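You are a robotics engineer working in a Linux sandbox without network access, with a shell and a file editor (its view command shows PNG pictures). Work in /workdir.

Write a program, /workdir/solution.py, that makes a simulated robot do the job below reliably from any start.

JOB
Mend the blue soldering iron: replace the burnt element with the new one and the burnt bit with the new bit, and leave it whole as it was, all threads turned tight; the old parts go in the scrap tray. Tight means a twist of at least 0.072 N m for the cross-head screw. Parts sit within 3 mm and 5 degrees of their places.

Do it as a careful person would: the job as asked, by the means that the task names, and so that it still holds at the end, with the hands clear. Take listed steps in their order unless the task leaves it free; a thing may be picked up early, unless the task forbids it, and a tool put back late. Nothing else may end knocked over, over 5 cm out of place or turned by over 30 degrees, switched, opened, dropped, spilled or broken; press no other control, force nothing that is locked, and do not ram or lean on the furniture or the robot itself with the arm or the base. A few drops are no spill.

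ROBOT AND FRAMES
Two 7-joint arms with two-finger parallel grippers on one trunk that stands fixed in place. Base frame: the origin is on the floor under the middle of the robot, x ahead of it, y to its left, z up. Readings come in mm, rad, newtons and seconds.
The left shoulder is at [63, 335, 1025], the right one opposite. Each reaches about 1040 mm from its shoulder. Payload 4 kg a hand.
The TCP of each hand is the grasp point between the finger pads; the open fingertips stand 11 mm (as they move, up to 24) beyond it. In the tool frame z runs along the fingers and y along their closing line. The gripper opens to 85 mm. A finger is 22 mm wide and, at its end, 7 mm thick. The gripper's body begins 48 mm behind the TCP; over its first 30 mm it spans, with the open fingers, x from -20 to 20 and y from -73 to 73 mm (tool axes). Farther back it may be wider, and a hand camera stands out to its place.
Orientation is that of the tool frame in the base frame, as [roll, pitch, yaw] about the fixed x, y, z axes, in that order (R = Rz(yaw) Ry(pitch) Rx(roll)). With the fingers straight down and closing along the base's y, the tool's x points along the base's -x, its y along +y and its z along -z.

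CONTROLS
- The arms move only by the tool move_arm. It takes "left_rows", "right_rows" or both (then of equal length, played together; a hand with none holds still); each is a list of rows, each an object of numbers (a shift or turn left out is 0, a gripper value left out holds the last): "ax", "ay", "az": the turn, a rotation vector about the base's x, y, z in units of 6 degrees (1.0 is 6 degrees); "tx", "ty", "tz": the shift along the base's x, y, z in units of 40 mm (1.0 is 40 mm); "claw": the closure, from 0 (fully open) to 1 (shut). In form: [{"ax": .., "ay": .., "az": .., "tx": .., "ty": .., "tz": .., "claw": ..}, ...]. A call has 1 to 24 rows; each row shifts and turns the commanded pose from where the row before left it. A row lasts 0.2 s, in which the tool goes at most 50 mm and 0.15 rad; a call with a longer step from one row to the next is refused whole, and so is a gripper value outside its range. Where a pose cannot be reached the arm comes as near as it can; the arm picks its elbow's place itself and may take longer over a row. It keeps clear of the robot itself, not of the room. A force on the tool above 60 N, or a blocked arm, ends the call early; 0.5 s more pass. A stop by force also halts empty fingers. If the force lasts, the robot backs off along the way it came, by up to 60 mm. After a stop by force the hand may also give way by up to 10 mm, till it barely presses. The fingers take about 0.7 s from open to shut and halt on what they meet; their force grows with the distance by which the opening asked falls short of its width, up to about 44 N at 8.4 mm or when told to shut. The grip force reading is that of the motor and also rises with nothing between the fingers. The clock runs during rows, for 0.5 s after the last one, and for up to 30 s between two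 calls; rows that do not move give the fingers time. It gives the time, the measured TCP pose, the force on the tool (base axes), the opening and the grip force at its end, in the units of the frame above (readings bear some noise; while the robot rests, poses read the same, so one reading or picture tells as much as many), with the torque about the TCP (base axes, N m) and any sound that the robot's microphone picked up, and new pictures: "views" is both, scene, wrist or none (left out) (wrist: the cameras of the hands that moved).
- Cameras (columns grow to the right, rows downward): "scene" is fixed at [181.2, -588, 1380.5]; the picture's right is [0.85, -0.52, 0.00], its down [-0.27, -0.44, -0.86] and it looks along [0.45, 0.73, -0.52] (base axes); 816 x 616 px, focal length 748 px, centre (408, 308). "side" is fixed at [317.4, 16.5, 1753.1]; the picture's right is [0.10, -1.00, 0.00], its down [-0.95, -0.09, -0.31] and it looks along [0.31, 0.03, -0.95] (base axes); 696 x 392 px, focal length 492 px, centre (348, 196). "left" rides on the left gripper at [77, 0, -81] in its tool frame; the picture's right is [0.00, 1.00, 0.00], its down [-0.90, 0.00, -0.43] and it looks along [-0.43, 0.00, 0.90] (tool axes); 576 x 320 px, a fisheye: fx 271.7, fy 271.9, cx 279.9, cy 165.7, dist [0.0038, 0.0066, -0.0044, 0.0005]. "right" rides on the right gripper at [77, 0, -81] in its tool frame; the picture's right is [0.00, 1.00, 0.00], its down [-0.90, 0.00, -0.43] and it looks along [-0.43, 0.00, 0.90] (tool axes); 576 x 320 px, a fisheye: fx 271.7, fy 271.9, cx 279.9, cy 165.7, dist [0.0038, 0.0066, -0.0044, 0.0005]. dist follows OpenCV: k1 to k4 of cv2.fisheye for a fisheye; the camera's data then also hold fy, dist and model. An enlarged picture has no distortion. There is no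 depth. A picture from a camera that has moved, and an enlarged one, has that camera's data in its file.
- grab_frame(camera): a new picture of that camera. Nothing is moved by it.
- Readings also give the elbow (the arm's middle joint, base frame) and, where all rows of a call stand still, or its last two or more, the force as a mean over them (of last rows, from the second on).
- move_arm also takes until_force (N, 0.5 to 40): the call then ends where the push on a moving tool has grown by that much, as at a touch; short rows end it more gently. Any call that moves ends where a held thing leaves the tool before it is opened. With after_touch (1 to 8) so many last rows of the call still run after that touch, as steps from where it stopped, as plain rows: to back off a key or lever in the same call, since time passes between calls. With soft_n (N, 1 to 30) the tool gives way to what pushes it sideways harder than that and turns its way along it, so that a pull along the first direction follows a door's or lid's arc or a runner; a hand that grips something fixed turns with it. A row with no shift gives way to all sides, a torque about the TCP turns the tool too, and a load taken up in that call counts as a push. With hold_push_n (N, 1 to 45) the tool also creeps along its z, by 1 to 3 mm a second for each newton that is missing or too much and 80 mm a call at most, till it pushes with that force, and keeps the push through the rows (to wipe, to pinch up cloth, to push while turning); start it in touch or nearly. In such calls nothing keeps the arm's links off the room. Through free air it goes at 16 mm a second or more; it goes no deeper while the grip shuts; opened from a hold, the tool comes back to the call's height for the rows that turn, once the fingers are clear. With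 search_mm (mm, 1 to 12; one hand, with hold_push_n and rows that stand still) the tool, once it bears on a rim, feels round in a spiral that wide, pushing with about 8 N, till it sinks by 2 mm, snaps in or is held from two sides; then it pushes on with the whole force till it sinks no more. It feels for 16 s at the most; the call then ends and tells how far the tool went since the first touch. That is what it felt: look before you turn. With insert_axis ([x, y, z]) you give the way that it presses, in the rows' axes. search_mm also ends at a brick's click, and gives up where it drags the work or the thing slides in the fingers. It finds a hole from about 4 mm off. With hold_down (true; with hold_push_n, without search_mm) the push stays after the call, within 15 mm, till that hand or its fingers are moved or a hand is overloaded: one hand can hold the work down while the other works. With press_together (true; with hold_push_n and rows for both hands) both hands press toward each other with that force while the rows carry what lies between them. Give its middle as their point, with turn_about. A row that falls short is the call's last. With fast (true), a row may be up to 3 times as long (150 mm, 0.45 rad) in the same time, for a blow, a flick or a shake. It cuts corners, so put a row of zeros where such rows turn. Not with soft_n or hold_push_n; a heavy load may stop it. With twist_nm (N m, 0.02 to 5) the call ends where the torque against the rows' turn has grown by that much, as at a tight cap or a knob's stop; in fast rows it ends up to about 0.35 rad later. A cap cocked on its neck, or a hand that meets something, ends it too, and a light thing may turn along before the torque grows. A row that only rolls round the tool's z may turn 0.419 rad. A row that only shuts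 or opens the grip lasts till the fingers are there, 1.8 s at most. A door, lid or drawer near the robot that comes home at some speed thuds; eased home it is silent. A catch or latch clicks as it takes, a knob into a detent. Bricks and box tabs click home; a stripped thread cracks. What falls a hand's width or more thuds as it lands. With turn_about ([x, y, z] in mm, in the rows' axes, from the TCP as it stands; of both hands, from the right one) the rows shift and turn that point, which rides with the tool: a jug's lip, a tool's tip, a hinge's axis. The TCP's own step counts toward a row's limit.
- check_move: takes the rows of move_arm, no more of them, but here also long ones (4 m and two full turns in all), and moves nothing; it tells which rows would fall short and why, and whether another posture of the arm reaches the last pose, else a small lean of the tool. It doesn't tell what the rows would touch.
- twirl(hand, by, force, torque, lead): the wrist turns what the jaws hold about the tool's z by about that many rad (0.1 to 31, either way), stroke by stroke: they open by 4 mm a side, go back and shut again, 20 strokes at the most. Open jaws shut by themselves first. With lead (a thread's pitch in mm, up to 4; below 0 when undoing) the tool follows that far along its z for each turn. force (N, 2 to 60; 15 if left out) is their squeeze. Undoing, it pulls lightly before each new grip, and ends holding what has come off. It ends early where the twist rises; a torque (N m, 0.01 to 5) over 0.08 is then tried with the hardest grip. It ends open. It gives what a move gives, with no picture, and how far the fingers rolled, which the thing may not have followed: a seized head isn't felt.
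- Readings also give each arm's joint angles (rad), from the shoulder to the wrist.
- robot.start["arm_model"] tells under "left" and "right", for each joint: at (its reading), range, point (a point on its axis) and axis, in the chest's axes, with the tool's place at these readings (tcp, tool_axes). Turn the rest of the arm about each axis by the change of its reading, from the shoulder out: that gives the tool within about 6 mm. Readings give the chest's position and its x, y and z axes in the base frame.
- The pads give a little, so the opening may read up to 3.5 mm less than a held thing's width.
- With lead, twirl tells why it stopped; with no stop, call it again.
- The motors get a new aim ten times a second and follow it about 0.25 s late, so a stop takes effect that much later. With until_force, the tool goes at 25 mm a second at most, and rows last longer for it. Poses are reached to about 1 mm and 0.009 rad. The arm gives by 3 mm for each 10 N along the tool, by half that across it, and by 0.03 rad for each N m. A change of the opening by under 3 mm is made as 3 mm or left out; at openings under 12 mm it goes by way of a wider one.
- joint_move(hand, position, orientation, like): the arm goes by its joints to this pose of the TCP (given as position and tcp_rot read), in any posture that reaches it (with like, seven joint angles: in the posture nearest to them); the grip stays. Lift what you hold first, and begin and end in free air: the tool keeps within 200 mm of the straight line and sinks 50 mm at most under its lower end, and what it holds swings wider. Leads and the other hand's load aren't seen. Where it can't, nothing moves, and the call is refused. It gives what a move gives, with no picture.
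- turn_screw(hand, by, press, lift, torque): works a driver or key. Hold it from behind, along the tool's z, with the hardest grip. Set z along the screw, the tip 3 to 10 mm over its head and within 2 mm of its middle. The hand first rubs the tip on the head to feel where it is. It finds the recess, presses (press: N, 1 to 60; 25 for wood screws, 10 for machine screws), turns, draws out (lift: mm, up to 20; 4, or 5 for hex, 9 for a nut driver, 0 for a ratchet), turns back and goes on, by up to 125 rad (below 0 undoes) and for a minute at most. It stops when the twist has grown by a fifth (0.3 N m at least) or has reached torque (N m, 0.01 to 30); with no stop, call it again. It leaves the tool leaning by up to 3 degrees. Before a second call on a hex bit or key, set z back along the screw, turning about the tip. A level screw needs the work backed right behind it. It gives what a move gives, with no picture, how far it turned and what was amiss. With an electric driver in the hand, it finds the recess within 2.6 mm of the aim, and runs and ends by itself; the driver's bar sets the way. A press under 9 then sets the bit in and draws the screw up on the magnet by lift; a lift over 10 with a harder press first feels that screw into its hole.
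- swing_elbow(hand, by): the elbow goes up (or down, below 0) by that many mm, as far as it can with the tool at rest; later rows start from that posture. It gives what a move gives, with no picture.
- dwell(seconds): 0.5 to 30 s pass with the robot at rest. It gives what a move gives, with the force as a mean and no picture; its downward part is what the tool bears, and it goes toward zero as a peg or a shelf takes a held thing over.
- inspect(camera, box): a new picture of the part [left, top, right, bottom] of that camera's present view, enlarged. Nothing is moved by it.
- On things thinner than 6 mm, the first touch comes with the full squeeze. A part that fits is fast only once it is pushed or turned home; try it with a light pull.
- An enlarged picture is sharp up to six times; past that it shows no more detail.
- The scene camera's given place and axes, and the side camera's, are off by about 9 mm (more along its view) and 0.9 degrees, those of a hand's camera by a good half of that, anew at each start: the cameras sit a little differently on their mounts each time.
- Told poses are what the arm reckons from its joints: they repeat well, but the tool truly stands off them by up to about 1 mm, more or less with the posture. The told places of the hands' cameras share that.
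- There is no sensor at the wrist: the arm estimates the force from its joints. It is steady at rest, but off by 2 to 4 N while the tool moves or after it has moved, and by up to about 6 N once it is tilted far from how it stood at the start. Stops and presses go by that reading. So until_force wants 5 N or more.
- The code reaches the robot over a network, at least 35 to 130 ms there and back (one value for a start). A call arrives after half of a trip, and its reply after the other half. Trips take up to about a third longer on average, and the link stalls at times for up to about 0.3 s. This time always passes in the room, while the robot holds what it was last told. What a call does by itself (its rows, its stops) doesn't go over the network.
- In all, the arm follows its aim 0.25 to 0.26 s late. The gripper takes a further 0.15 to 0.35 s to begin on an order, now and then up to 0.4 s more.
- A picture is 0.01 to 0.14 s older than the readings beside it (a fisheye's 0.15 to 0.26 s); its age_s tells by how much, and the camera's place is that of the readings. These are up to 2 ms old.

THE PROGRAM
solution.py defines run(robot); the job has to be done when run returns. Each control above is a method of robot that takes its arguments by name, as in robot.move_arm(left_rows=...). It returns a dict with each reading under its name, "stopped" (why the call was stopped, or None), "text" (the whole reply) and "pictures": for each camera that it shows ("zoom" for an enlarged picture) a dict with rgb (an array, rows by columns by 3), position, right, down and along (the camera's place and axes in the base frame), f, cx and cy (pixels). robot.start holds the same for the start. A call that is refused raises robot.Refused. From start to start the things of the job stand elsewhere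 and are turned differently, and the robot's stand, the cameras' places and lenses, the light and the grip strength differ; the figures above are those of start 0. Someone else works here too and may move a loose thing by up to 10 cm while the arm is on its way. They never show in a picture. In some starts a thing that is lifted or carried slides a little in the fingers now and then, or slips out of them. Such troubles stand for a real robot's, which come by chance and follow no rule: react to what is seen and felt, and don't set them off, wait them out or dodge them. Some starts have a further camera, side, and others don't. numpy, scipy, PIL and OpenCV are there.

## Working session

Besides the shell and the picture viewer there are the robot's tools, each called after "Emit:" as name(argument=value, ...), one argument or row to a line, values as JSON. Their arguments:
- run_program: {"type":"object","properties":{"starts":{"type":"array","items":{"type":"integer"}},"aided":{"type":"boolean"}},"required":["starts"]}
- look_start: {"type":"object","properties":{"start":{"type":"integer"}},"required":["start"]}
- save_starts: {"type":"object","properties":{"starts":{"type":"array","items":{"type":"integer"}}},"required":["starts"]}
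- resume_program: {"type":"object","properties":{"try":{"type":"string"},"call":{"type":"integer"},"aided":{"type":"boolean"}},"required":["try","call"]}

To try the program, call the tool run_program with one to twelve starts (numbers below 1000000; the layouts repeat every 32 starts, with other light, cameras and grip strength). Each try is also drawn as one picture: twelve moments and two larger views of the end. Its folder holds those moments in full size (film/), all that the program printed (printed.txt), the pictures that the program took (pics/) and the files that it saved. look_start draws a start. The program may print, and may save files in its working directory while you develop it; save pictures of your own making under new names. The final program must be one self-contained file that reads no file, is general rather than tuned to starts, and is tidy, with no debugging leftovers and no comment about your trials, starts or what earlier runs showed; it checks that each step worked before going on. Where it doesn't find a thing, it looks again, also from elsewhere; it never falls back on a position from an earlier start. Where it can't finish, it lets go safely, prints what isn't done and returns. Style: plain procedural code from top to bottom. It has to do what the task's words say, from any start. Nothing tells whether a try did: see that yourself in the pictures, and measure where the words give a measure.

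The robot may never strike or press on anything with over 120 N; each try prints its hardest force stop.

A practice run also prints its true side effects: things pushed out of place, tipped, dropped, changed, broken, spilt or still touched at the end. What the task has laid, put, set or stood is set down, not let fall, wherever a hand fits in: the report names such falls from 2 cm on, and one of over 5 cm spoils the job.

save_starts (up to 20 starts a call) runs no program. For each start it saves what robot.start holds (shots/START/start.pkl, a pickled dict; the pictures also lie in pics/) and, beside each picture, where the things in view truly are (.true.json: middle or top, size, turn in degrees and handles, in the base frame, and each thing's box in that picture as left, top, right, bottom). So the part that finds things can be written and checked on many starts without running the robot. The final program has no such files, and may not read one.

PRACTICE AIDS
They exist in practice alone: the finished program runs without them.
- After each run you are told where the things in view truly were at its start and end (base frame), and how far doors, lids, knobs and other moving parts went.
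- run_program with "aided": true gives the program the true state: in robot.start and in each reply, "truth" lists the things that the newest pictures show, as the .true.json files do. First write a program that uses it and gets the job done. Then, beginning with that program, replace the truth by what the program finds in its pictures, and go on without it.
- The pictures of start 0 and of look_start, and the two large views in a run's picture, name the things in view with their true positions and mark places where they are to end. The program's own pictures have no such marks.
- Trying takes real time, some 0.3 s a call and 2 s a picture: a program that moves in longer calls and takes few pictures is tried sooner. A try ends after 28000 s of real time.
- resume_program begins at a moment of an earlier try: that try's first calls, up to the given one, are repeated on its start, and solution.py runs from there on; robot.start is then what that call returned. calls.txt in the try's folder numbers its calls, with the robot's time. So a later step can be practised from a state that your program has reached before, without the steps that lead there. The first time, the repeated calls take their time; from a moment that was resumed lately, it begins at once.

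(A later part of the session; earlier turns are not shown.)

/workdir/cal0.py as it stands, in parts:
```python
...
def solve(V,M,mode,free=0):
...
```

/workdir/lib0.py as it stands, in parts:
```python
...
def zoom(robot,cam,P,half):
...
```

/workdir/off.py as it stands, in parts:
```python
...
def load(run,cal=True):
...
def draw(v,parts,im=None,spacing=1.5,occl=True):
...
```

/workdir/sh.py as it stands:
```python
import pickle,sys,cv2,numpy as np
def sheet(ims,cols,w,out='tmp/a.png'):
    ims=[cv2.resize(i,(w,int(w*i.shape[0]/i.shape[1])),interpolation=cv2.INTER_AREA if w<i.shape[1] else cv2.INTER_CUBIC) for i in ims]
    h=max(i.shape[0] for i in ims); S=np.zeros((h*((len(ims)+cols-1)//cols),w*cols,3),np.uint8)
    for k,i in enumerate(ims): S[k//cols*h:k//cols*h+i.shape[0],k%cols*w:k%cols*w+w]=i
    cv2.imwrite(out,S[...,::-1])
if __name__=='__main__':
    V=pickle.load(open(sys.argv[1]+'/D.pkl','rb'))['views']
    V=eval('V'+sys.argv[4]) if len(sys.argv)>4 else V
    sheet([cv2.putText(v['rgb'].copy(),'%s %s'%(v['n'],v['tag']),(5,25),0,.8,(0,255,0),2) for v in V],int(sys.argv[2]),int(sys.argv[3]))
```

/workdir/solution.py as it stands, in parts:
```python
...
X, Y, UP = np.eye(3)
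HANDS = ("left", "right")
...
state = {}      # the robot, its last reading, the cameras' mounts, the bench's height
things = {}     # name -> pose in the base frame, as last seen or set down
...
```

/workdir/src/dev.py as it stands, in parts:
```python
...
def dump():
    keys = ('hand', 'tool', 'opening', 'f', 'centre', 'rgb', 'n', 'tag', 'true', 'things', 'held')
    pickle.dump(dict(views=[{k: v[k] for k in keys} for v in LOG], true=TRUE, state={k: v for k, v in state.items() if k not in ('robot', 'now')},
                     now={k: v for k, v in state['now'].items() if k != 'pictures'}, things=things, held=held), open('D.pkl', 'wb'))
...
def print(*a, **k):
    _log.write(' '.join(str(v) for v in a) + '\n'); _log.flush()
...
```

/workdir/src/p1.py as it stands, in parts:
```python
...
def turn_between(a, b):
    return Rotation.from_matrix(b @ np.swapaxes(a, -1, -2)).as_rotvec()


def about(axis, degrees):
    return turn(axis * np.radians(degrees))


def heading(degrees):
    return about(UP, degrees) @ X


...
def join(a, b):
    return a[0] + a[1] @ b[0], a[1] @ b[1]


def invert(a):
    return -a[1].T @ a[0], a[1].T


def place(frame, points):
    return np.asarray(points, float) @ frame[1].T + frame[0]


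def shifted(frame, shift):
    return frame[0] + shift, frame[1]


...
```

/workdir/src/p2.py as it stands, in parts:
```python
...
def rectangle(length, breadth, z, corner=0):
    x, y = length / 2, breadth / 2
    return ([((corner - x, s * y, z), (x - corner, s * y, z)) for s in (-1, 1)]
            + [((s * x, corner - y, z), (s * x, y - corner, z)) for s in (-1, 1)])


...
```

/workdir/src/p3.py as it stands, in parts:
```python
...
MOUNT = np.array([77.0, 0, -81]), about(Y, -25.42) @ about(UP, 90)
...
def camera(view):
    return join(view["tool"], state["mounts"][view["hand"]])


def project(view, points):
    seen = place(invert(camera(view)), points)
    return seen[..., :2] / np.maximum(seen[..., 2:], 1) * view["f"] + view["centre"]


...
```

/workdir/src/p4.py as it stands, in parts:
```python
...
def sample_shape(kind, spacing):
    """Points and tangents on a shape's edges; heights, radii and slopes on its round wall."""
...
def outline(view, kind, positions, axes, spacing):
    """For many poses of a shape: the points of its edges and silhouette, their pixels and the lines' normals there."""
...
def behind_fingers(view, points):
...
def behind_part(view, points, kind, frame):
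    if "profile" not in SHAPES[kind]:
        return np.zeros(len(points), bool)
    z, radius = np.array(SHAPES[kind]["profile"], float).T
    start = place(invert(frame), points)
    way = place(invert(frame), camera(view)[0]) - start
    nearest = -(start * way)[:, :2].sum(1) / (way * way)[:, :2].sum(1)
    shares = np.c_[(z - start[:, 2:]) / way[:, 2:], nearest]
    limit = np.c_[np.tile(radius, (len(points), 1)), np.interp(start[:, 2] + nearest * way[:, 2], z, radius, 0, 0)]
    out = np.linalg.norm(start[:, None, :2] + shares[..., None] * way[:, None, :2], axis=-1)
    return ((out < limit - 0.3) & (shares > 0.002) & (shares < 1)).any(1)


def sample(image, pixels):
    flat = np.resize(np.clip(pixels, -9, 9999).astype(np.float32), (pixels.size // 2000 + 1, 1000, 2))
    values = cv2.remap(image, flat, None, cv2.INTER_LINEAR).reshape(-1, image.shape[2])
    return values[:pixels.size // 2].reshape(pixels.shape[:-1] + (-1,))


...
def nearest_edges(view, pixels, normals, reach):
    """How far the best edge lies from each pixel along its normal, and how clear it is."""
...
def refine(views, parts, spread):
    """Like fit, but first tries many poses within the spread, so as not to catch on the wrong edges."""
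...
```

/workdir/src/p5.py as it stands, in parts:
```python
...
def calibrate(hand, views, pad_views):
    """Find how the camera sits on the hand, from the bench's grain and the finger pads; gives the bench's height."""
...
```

View /workdir/tmp/a.png

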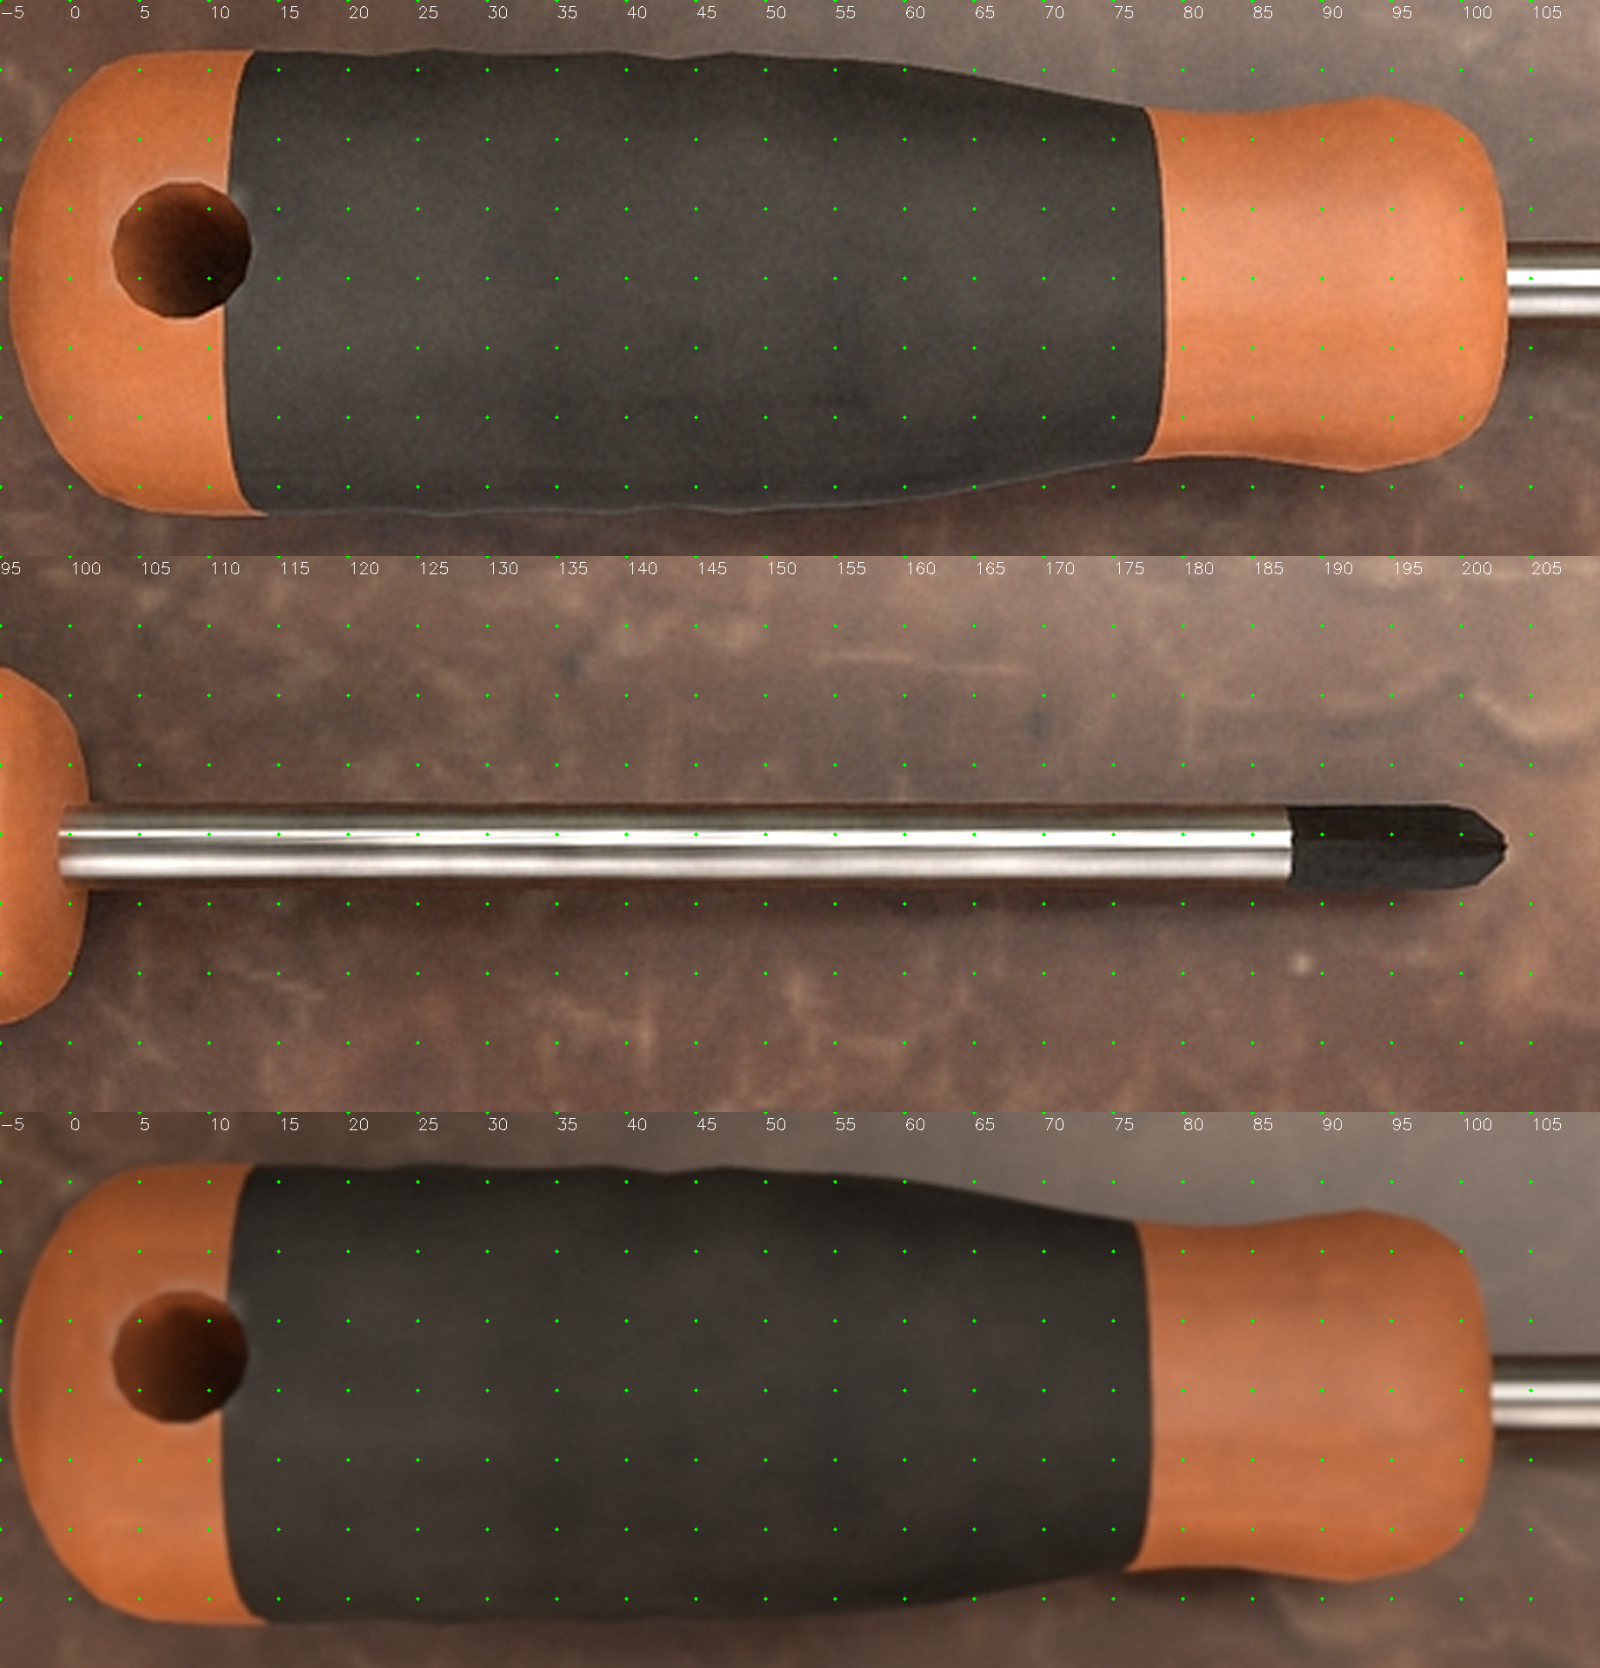

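```bash
cd /workdir && cat runs/016_start0/pics/175_zoom.json; echo; cat >> off.py <<'EOF'
import json,glob
def pics(run,hand,opening):
    out=[]
    for f in sorted(glob.glob(f'/workdir/runs/{run}/pics/*zoom.json')):
        p=json.load(open(f))
        A=Rotation.from_matrix(np.array([p[k] for k in('right','down','along')]).T).as_matrix()
        out.append(dict(hand=hand,tool=join((np.array(p['position']),A),invert(MOUNT)),opening=opening,f=p['f'],centre=np.array([p['cx'],p['cy']])-.5,rgb=cv2.imread(f[:-4]+'png')[...,::-1].copy(),tag=f[-13:-10]))
    return out
EOF
cat > t2.py <<'EOF'
exec(open('off.py').read())
load('020_start0'); ims=[]
for v in pics('016_start0','left',31):
    if v['tool'][1][2,2]>-.9 or v['tool'][0][2]>1100: continue
    tip=np.array([-4.8,.7,156.4]); R=about(Y,-1.7); f=join(v['tool'],(tip-R[:,2]*204,R))
    t=time.time()
    g,q=refine([v],[('driver',f)],(2,1,3,1,1.5,0)); G=join(invert(v['tool']),g)
    print(v['tag'],round(v['f']),place(G,(0,0,204)),place(G,(0,0,43)),round(q,2),round(time.time()-t,2),place(g,(0,0,204)))
    ims.append(draw(v,[('driver',g)]))
sheet(ims[:8],4,480)
EOF
python t2.py
```

```text
{"position": [557.2, -49.9, 1040.7], "right": [0.9659, -0.259, -0.005], "down": [-0.1726, -0.6292, -0.7579], "along": [0.1931, 0.7328, -0.6523], "f": 2148.7, "cx": 282.7, "cy": 313.8, "age_s": 0.201}
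180 2149 [  1.03  -1.4  159.41] [ 2.83 -0.63 -1.58] 0.6 0.2 [600.38 123.91 893.53]
181 837 [ -6.65  -0.6  158.14] [-0.97  0.2  -2.76] 0.69 0.18 [604.22 117.35 895.08]
207 2149 [  0.36  -0.79 160.9 ] [ 3.09  0.16 -0.08] 0.59 0.17 [601.66 122.36 891.31]
208 833 [  0.03  -0.67 161.75] [4.21 0.01 0.8 ] 0.47 0.2 [601.98 122.08 890.59]
```

View /workdir/tmp/a.png

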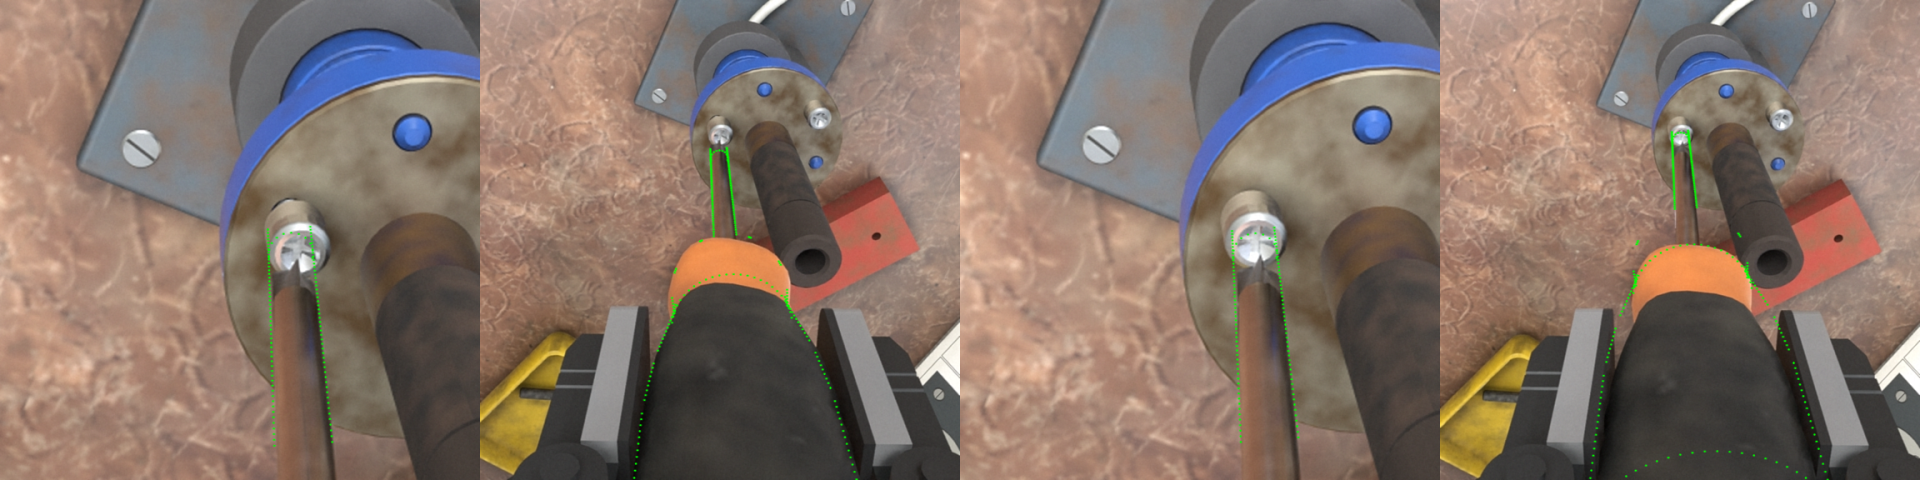

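```bash
cd /workdir && cat > t2.py <<'EOF'
exec(open('off.py').read())
ims=[]
I=np.eye(3)
def iron_parts(f): return [('element',join(f,(-10*UP,I)))]+[('screw',join(f,(22*heading(a)-7*UP,I))) for a in (60,180,300)]+[('bit',join(f,(67*UP,I)))]
for st in (0,20):
    V,D=load(f'020_start{st}'); T=D['true']; C=lambda n:np.array(T[n][0]['centre'],float)
    iron=(np.r_[C('burnt element')[:2],879],I)
    for v in V:
        tag=v['tag']; sp=(2,2,2,0,0,3)
        if tag.startswith(('iron','old')): parts=iron_parts(iron)
        elif tag.startswith('element'): parts=[('element',(np.r_[C('new element')[:2],740],about(UP,T['new element'][0]['yaw'])))]; sp=(2,2,2,0,0,15)
        elif tag=='rack': parts=[('rack',(C('screw block')-11*UP,about(UP,T['screw block'][0]['yaw'])))]
        elif tag=='tray': parts=[('tray',(np.r_[T['iron scrap'][0]['top'][:2],740],about(UP,T['iron scrap'][0]['yaw'])))]
        elif tag=='bit': parts=[('spares',(C('spares block')-11*UP,about(UP,T['spares block'][0]['yaw']))),('bit',(C('new bit')-31*UP,I))]
        else: continue
        t=time.time(); g,q=refine([v],parts,sp)
        print(st,tag,g[0]-parts[0][1][0],np.degrees(turn_between(parts[0][1][1],g[1])),round(q,2),round(time.time()-t,2))
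        parts=[(k,join(g,join(invert(parts[0][1]),f))) for k,f in parts]
        if st==0 and tag not in('iron screw2','element top','iron top') or st==20 and tag in('iron top','element top'): ims.append(draw(v,parts))
sheet(ims,4,490)
EOF
python t2.py
```

```text
0 old bit [-1.9  -0.14 -2.55] [-0.   -0.   -0.95] 0.48 0.25
0 iron screw [-1.65  0.52 -0.42] [-0.   -0.    0.42] 0.62 0.25
0 iron screw2 [-2.4  -0.22  0.71] [-0.   -0.    0.66] 0.69 0.27
0 rack [-2.64  1.41  0.29] [ 0.   -0.    0.17] 0.96 0.14
0 tray [4.84 0.26 4.48] [-0.   -0.    0.33] 0.24 0.08
0 iron top [-0.09  0.78 -1.79] [-0.    0.   -0.72] 0.75 0.27
0 element [ 0.44  0.32 -0.05] [ -0.    0.  -29.8] 0.7 0.15
0 element top [ 0.05  0.54 -2.03] [  0.    -0.   -29.88] 0.76 0.16
0 bit [-0.05  0.21 -1.31] [-0.   -0.    0.12] 0.88 0.14
20 old bit [ 0.19 -0.35  2.53] [ 0.    0.   -0.35] 0.61 0.22
20 iron screw [ 0.97 -0.    0.94] [ 0.   -0.   -0.11] 0.6 0.25
20 iron screw2 [ 0.12 -0.35  1.36] [-0.   0.   0.1] 0.56 0.24
20 rack [ 0.17 -1.26  0.89] [0.   0.   0.33] 0.95 0.11
20 tray [-2.88 -2.22  3.25] [-0.   -0.    0.57] 0.12 0.07
20 iron top [1.16 0.82 0.6 ] [ 0.   -0.    0.24] 0.82 0.24
20 element [ 1.61  1.01 -0.83] [ -0.    -0.   -30.02] 0.74 0.16
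20 element top [ 1.1   0.97 -0.33] [  0.     0.   -30.05] 0.82 0.22
20 bit [ 1.17  0.98 -1.5 ] [-0.   -0.    0.39] 0.72 0.16
```

View /workdir/tmp/a.png

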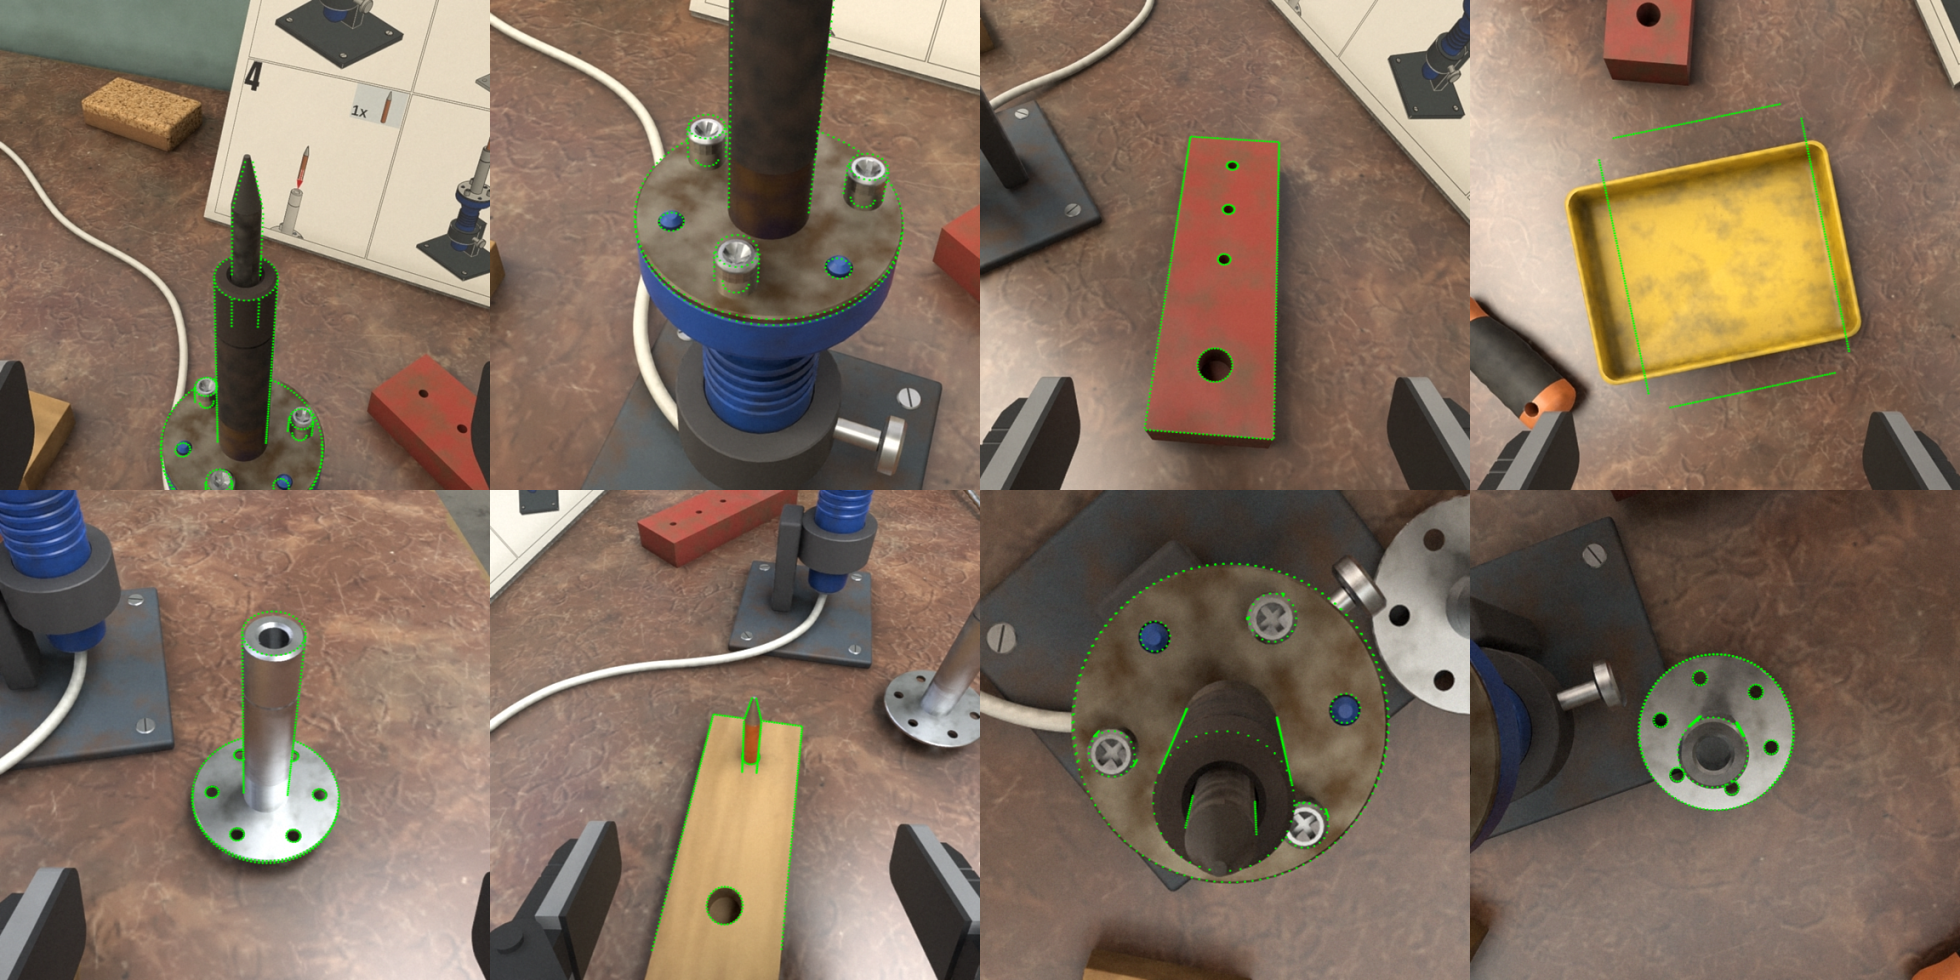

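```bash
cd /workdir && python - <<'EOF'
s=open('src/p4.py').read()
s=s.replace('''    nearest = -(start * way)[:, :2].sum(1) / (way * way)[:, :2].sum(1)
''','''    nearest = np.maximum(-(start * way)[:, :2].sum(1) / (way * way)[:, :2].sum(1), 0.003)
''')
open('src/p4.py','w').write(s)
EOF
cat > dims.py <<'EOF'
exec(open('off.py').read())
I=np.eye(3)
def adjust(items,build,d,rounds=4):
    """items: (mounts, views, partsfn(d,frame), frame, spread)"""
    names=list(d)
    def use(d): SHAPES.update(build(d)); sample_shape.cache_clear()
    for r in range(rounds):
        H=np.eye(len(d))*.3; g=np.zeros(len(d)); Q=[]
        for it in items:
            state['mounts'],vs,pf,f,sp=it; use(d)
            parts=pf(d,f); g0,q=(refine if r==0 else fit)(vs,parts,sp); f=it[3]=join(g0,join(invert(parts[0][1]),f)); Q.append(q)
            J=[];O=[];W=[]
            for v in vs:
                def pix(d,f):
                    use(d); L=[outline(v,k,a[0][None],a[1][None],1.37) for k,a in pf(d,f)]
                    return [np.vstack([l[k][0] for l in L]) for k in range(3)]
                P,U,N=pix(d,f); ok=N.any(1)&(U>6).all(1)&(U<569).all(1)&~behind_fingers(v,P)
                for k,a in pf(d,f): ok&=~behind_part(v,P,k,a)
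                cols=[pix({**d,n:d[n]+1e-5},f)[1] for n in names]+[pix(d,join(f,(e[:3]*1e-5,about(e[3:],1e-5))))[1] for e in np.eye(6)]
                zoom=v['f']/np.linalg.norm(f[0]-camera(v)[0])
                J.append(np.column_stack([((c-U)*N).sum(1)[ok]*1e5 for c in cols]))
                o,w=nearest_edges(v,U[ok],N[ok],max(2.5,zoom*(1.2 if r<2 else .6))); O.append(o); W.append(w/(1+(o/(3 if r<2 else 1.5))**2)**2)
            J,O,W=np.vstack(J),np.hstack(O),np.hstack(W); n=len(d)
            A=J.T@(J*W[:,None])+np.diag(np.r_[np.zeros(n),1/np.maximum(sp,1e-3)**2]); b=J.T@(W*O)
            S=A[:n,n:]@np.linalg.inv(A[n:,n:]); H+=A[:n,:n]-S@A[n:,:n]; g+=b[:n]-S@b[n:]
        step=np.linalg.solve(H,g); d={k:d[k]+s for k,s in zip(names,step)}
    use(d); print({k:round(float(x),2) for k,x in d.items()},np.round(Q,2)); return d
EOF
cat > t2.py <<'EOF'
exec(open('dims.py').read())
def build(d): return {'element':{"profile": [(0, 6), (10, 6), (10, 30), (12, 30), (12, d['rt']), (d['zt'], d['rt'])],
   "rims": [(0, 0, 12, d['rf']), (0, 0, d['zb'], d['rb']), (0, 0, d['zt'], d['rr']),(0,0,d['zt'],d['bore']),(0,0,12,d['rt'])] + [(*(22 * heading(a))[:2], 12, d['rh']) for a in range(0, 360, 60)]},
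   'screw':{"profile": [(0, 2.5), (9, 2.5), (9, d['rs']), (19, d['rs'])], "rims": [(0, 0, d['zs'], d['rs2'])]},
   'bit':{"profile": [(0, d['b']), (d['bz'], d['b']), (62, d['bt'])]},
   'tray':{"edges": rectangle(d['tl'], d['tw'], 25, 10)},
   "rack": {"edges": rectangle(d['rl'], d['rw'], 22), "rims": [(d[x], 0, 22, d['h']) for x in ('h1','h2','h3')] + [(d['h4'], 0, 22, d['H'])]},
   "spares": {"edges": rectangle(d['sl'], d['sw'], 22), "rims": [(d['s1'], 0, 22, d['S']), (d['s2'], 0, 22, d['s'])]}}
d=dict(rt=9,zt=99,rf=30,zb=10,rb=30,rr=9,bore=4.5,rh=2.75,rs=4.5,zs=19,rs2=4.2,b=4,bz=46,bt=.8,tl=160,tw=120,rl=160,rw=50,h=3,h1=-60,h2=-30,h3=0,h4=52,H=7.25,sl=140,sw=50,s1=-30,S=7.5,s2=45,s=4.5)
ip=lambda d,f:[('element',join(f,(-10*UP,I)))]+[('screw',join(f,(22*heading(a)-7*UP,I))) for a in (60,180,300)]+[('bit',join(f,(67*UP,I)))]
one=lambda k:(lambda d,f:[(k,f)])
items=[];base=[]
for st in (0,1,7,20):
    V,D=load(f'020_start{st}'); T=V[20]['true']; T={**D['true'],**T}; C=lambda n:np.array(T[n][0]['centre'],float)
    iron=(np.r_[C('burnt element')[:2],879],I)
    for v in V:
        tag=v['tag']; sp=np.array((2,2,2,0,0,3.))
        if tag.startswith(('iron','old')): it=ip,iron
        elif tag.startswith('element') and st in(0,20): it=one('element'),(np.r_[C('new element')[:2],740],about(UP,T['new element'][0]['yaw']-30))
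        elif tag=='rack': it=one('rack'),(C('screw block')-11*UP,about(UP,T['screw block'][0]['yaw']))
        elif tag=='tray': it=one('tray'),(np.r_[T['iron scrap'][0]['top'][:2],740],about(UP,T['iron scrap'][0]['yaw']+90)); sp[2]=.3
        elif tag=='bit' and 'spares block' in T: it=(lambda d,f:[('spares',f),('bit',join(f,(np.array([d['s2'],0,6]),I)))]),(C('spares block')-11*UP,about(UP,T['spares block'][0]['yaw']))
        else: continue
        items.append([dict(state['mounts']),[v],*it,sp]); base.append((st,tag,it[1]))
adjust(items,build,d,5)
for it,(st,tag,f) in zip(items,base): print(st,tag,it[3][0]-f[0],end=' | ')
EOF
python t2.py
```

```text
{'rt': 9.16, 'zt': 98.38, 'rf': 29.94, 'zb': 10.59, 'rb': 29.96, 'rr': 9.2, 'bore': 4.41, 'rh': 2.88, 'rs': 4.48, 'zs': 18.45, 'rs2': 3.69, 'b': 3.99, 'bz': 46.6, 'bt': 0.77, 'tl': 159.66, 'tw': 119.98, 'rl': 160.05, 'rw': 49.99, 'h': 2.69, 'h1': -60.01, 'h2': -29.99, 'h3': -0.0, 'h4': 52.01, 'H': 7.13, 'sl': 139.28, 'sw': 49.7, 's1': -29.99, 'S': 7.29, 's2': 44.76, 's': 4.94} [0.54 0.83 0.83 0.96 0.95 0.84 0.73 0.76 0.88 0.77 0.81 0.79 0.97 0.97 0.89 0.86 0.75 0.88 0.85 0.97 0.97 0.87 0.88 0.7  0.86 0.76 0.96 0.97 0.85 0.74 0.91 0.87]
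0 old bit [-1.19  0.06 -2.75] | 0 iron screw [-2.28  0.41  0.21] | 0 iron screw2 [-2.32 -0.64  0.95] | 0 rack [-2.63  1.42  0.27] | 0 tray [-2.43  0.83 -0.99] | 0 iron top [-0.31  0.87 -2.36] | 0 element [0.35 0.37 0.41] | 0 element top [ 0.13  0.55 -1.77] | 0 bit [-0.08  0.51 -0.51] | 1 old bit [ 1.43  0.01 -1.97] | 1 iron screw [-1.3  -0.61  2.28] | 1 iron screw2 [-0.15 -1.82  1.9 ] | 1 rack [-1.1  -1.26  0.7 ] | 1 tray [-0.57 -0.43  0.28] | 1 iron top [ 0.55 -0.42  2.02] | 1 bit [0.87 0.34 0.12] | 7 old bit [-0.88 -1.06  2.26] | 7 iron screw [-1.42 -0.37  2.46] | 7 iron screw2 [-0.26 -1.33  2.39] | 7 rack [-1.13  0.25  0.8 ] | 7 tray [-0.94 -0.59  0.37] | 7 iron top [ 0.26 -0.46  0.65] | 7 bit [-0.16 -0.2  -0.73] | 20 old bit [ 0.35 -0.08  2.2 ] | 20 iron screw [ 1.58 -0.1   0.73] | 20 iron screw2 [ 0.26 -0.98  1.6 ] | 20 rack [ 0.18 -1.25  0.86] | 20 tray [ 0.9  -0.65  0.05] | 20 iron top [1.12 0.98 1.35] | 20 element [ 1.81  0.86 -1.27] | 20 element top [ 0.97  1.   -0.45] | 20 bit [ 1.26  1.2  -0.81] | 
```

```bash
cd /workdir && cat >> off.py <<'EOF'
def load010(st):
    D=pickle.load(open(f'/workdir/runs/010_start{st}/D.pkl','rb')); V=[]; T={}
    for (tag,h),s,pics_,truth,*_ in D:
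        if tag=='frame': continue
        p=list(pics_.values())[0]; A=Rotation.from_matrix(np.array([p[k] for k in('right','down','along')]).T).as_matrix()
        V.append(dict(hand=h,tool=join((np.array(p['position']),A),invert(MOUNT)),opening=s[h][2],f=p['f'],centre=np.array([p['cx'],p['cy']])-.5,rgb=p['rgb'],tag=tag))
        for t in truth or []: T[t['name']]=[t]
    state.clear(); things.clear(); state.update(bench=745.,mounts={h:MOUNT for h in HANDS})
    f=f'/workdir/runs/010_start{st}/cal.pkl'
    if not os.path.exists(f):
        z=[calibrate(h,[v for v in V if v['hand']==h and v['tag']=='survey'],[v for v in V if v['hand']==h and v['tag'] in('open','shut')]) for h in HANDS]
        pickle.dump((state['mounts'],z),open(f,'wb'))
    state['mounts'],z=pickle.load(open(f,'rb')); state['bench']=np.mean(z)
    return [v for v in V if v['tag']=='survey'],T
def surveys():
    for st in (1,5,8,17,20,27): yield (f'010/{st}',*load010(st))
    for r in sorted(glob.glob('/workdir/runs/02*/D.pkl')):
        V,D=load(r.split('/')[-2]); V=[v for v in V if v['tag']=='survey']
        if len(V)>=8: yield r.split('/')[-2],V[:8],{**D['true'],**V[7]['true']}
def true_frames(T):
    F={}; I=np.eye(3); C=lambda n:np.array(T[n][0]['centre'],float); Yw=lambda n,a=0:about(UP,T[n][0]['yaw']+a)
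    if 'burnt element' in T: F['iron']=np.r_[C('burnt element')[:2],882],I
    if 'screw block' in T: F['rack']=C('screw block')-11*UP,Yw('screw block')
    if 'spares block' in T: F['spares']=C('spares block')-11*UP,Yw('spares block')
    if 'iron scrap' in T: F['tray']=np.r_[T['iron scrap'][0]['top'][:2],740],Yw('iron scrap',90)
    if 'cross screwdriver' in T: R=Yw('cross screwdriver')@about(Y,91.8); F['driver']=C('cross screwdriver')-R[:,2]*102-UP*2,R
    if 'new element' in T and T['new element'][0]['tilt']==0: F['new element']=C('new element')-49*UP,Yw('new element',-30)
    return F
EOF
cat > t2.py <<'EOF'
exec(open('off.py').read())
import collections
S=collections.defaultdict(list)
for name,V,T in surveys():
    F=true_frames(T); print(name,round(state['bench'],1),list(F))
    for v in V:
        im=cv2.GaussianBlur(v['rgb'].astype(np.float32),(0,0),1.5)
        def add(c,P):
            P=np.atleast_2d(P); u=project(v,P); ok=(u>5).all(1)&(u<570).all(1)&~behind_fingers(v,P)
            if 'iron' in F and c!='blue': ok&=~behind_part(v,P,'element',shifted(F['iron'],-12*UP))
            if ok.any(): S[c]+=list(sample(im,u[ok]))
        add('table',np.random.rand(30,3)*(330,900,0)+(450,-450,740))
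        if 'tray' in F: add('yellow',place(F['tray'],[(0,0,4),(40,20,4),(-40,-20,4)]))
        if 'rack' in F: add('red',place(F['rack'],[(20,0,22),(-45,10,22)]))
        if 'spares' in F: add('wood',place(F['spares'],[(0,0,22),(-55,0,22)]))
        if 'driver' in F: add('orange',place(F['driver'],[(0,0,91)])); add('dark',place(F['driver'],[(0,0,30),(0,0,60)]))
        if 'new element' in F: add('metal',place(F['new element'],[(15,0,12),(-15,0,12),(0,15,12),(0,-15,12)]));add('tube',place(F['new element'],[(0,0,40),(0,0,80)]))
        if 'iron' in F: add('blue',place(F['iron'],[(0,0,-50)]))
im=np.full((700,1400,3),255,np.uint8)
for k,c in S.items():
    c=np.array(c)+5; L=np.log(c); a=L[:,0]-L[:,1]; b=L[:,1]-L[:,2]; l=L[:,1]
    print(k,len(c),'r-g',np.percentile(a,[5,50,95]),'g-b',np.percentile(b,[5,50,95]),'G',np.percentile(c[:,1],[5,50,95]))
EOF
python t2.py
```

```text
010/1 742.0 ['iron', 'rack', 'spares', 'tray', 'driver']
010/5 743.3 ['iron', 'rack', 'spares', 'tray', 'driver', 'new element']
010/8 741.6 ['iron', 'rack', 'spares', 'tray', 'driver', 'new element']
010/17 738.5 ['iron', 'rack', 'spares', 'tray', 'driver', 'new element']
010/20 739.7 ['iron', 'rack', 'spares', 'tray', 'driver', 'new element']
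010/27 739.9 ['iron', 'rack', 'spares', 'tray', 'driver', 'new element']
020_start0 740.3 ['iron', 'rack', 'spares', 'tray', 'driver', 'new element']
020_start1 739.3 ['iron', 'rack', 'spares', 'tray', 'driver']
020_start20 740.7 ['iron', 'rack', 'spares', 'tray', 'driver', 'new element']
020_start7 739.0 ['iron', 'rack', 'spares', 'tray', 'driver', 'new element']
table 1217 r-g [0.07 0.21 0.33] g-b [0.05 0.15 0.5 ] G [ 70.02 113.59 174.65]
wood 80 r-g [0.18 0.25 0.27] g-b [0.34 0.45 0.48] G [135.55 158.62 191.83]
blue 37 r-g [-0.44 -0.2   0.16] g-b [-0.59 -0.38  0.26] G [ 40.66  73.29 115.11]
yellow 105 r-g [0.12 0.21 0.27] g-b [0.85 1.04 1.21] G [146.78 181.17 231.19]
orange 40 r-g [0.26 0.41 0.47] g-b [0.29 0.35 0.39] G [133.24 162.02 200.69]
dark 80 r-g [-0.    0.06  0.1 ] g-b [0.06 0.1  0.12] G [ 66.03  84.26 109.42]
red 86 r-g [0.62 0.7  0.85] g-b [0.15 0.24 0.28] G [ 63.49  81.69 100.73]
metal 149 r-g [-0.04  0.03  0.12] g-b [-0.01  0.05  0.11] G [ 91.7  150.6  252.63]
tube 62 r-g [-0.03  0.07  0.21] g-b [-0.01  0.07  0.15] G [ 67.22 104.25 183.7 ]
```

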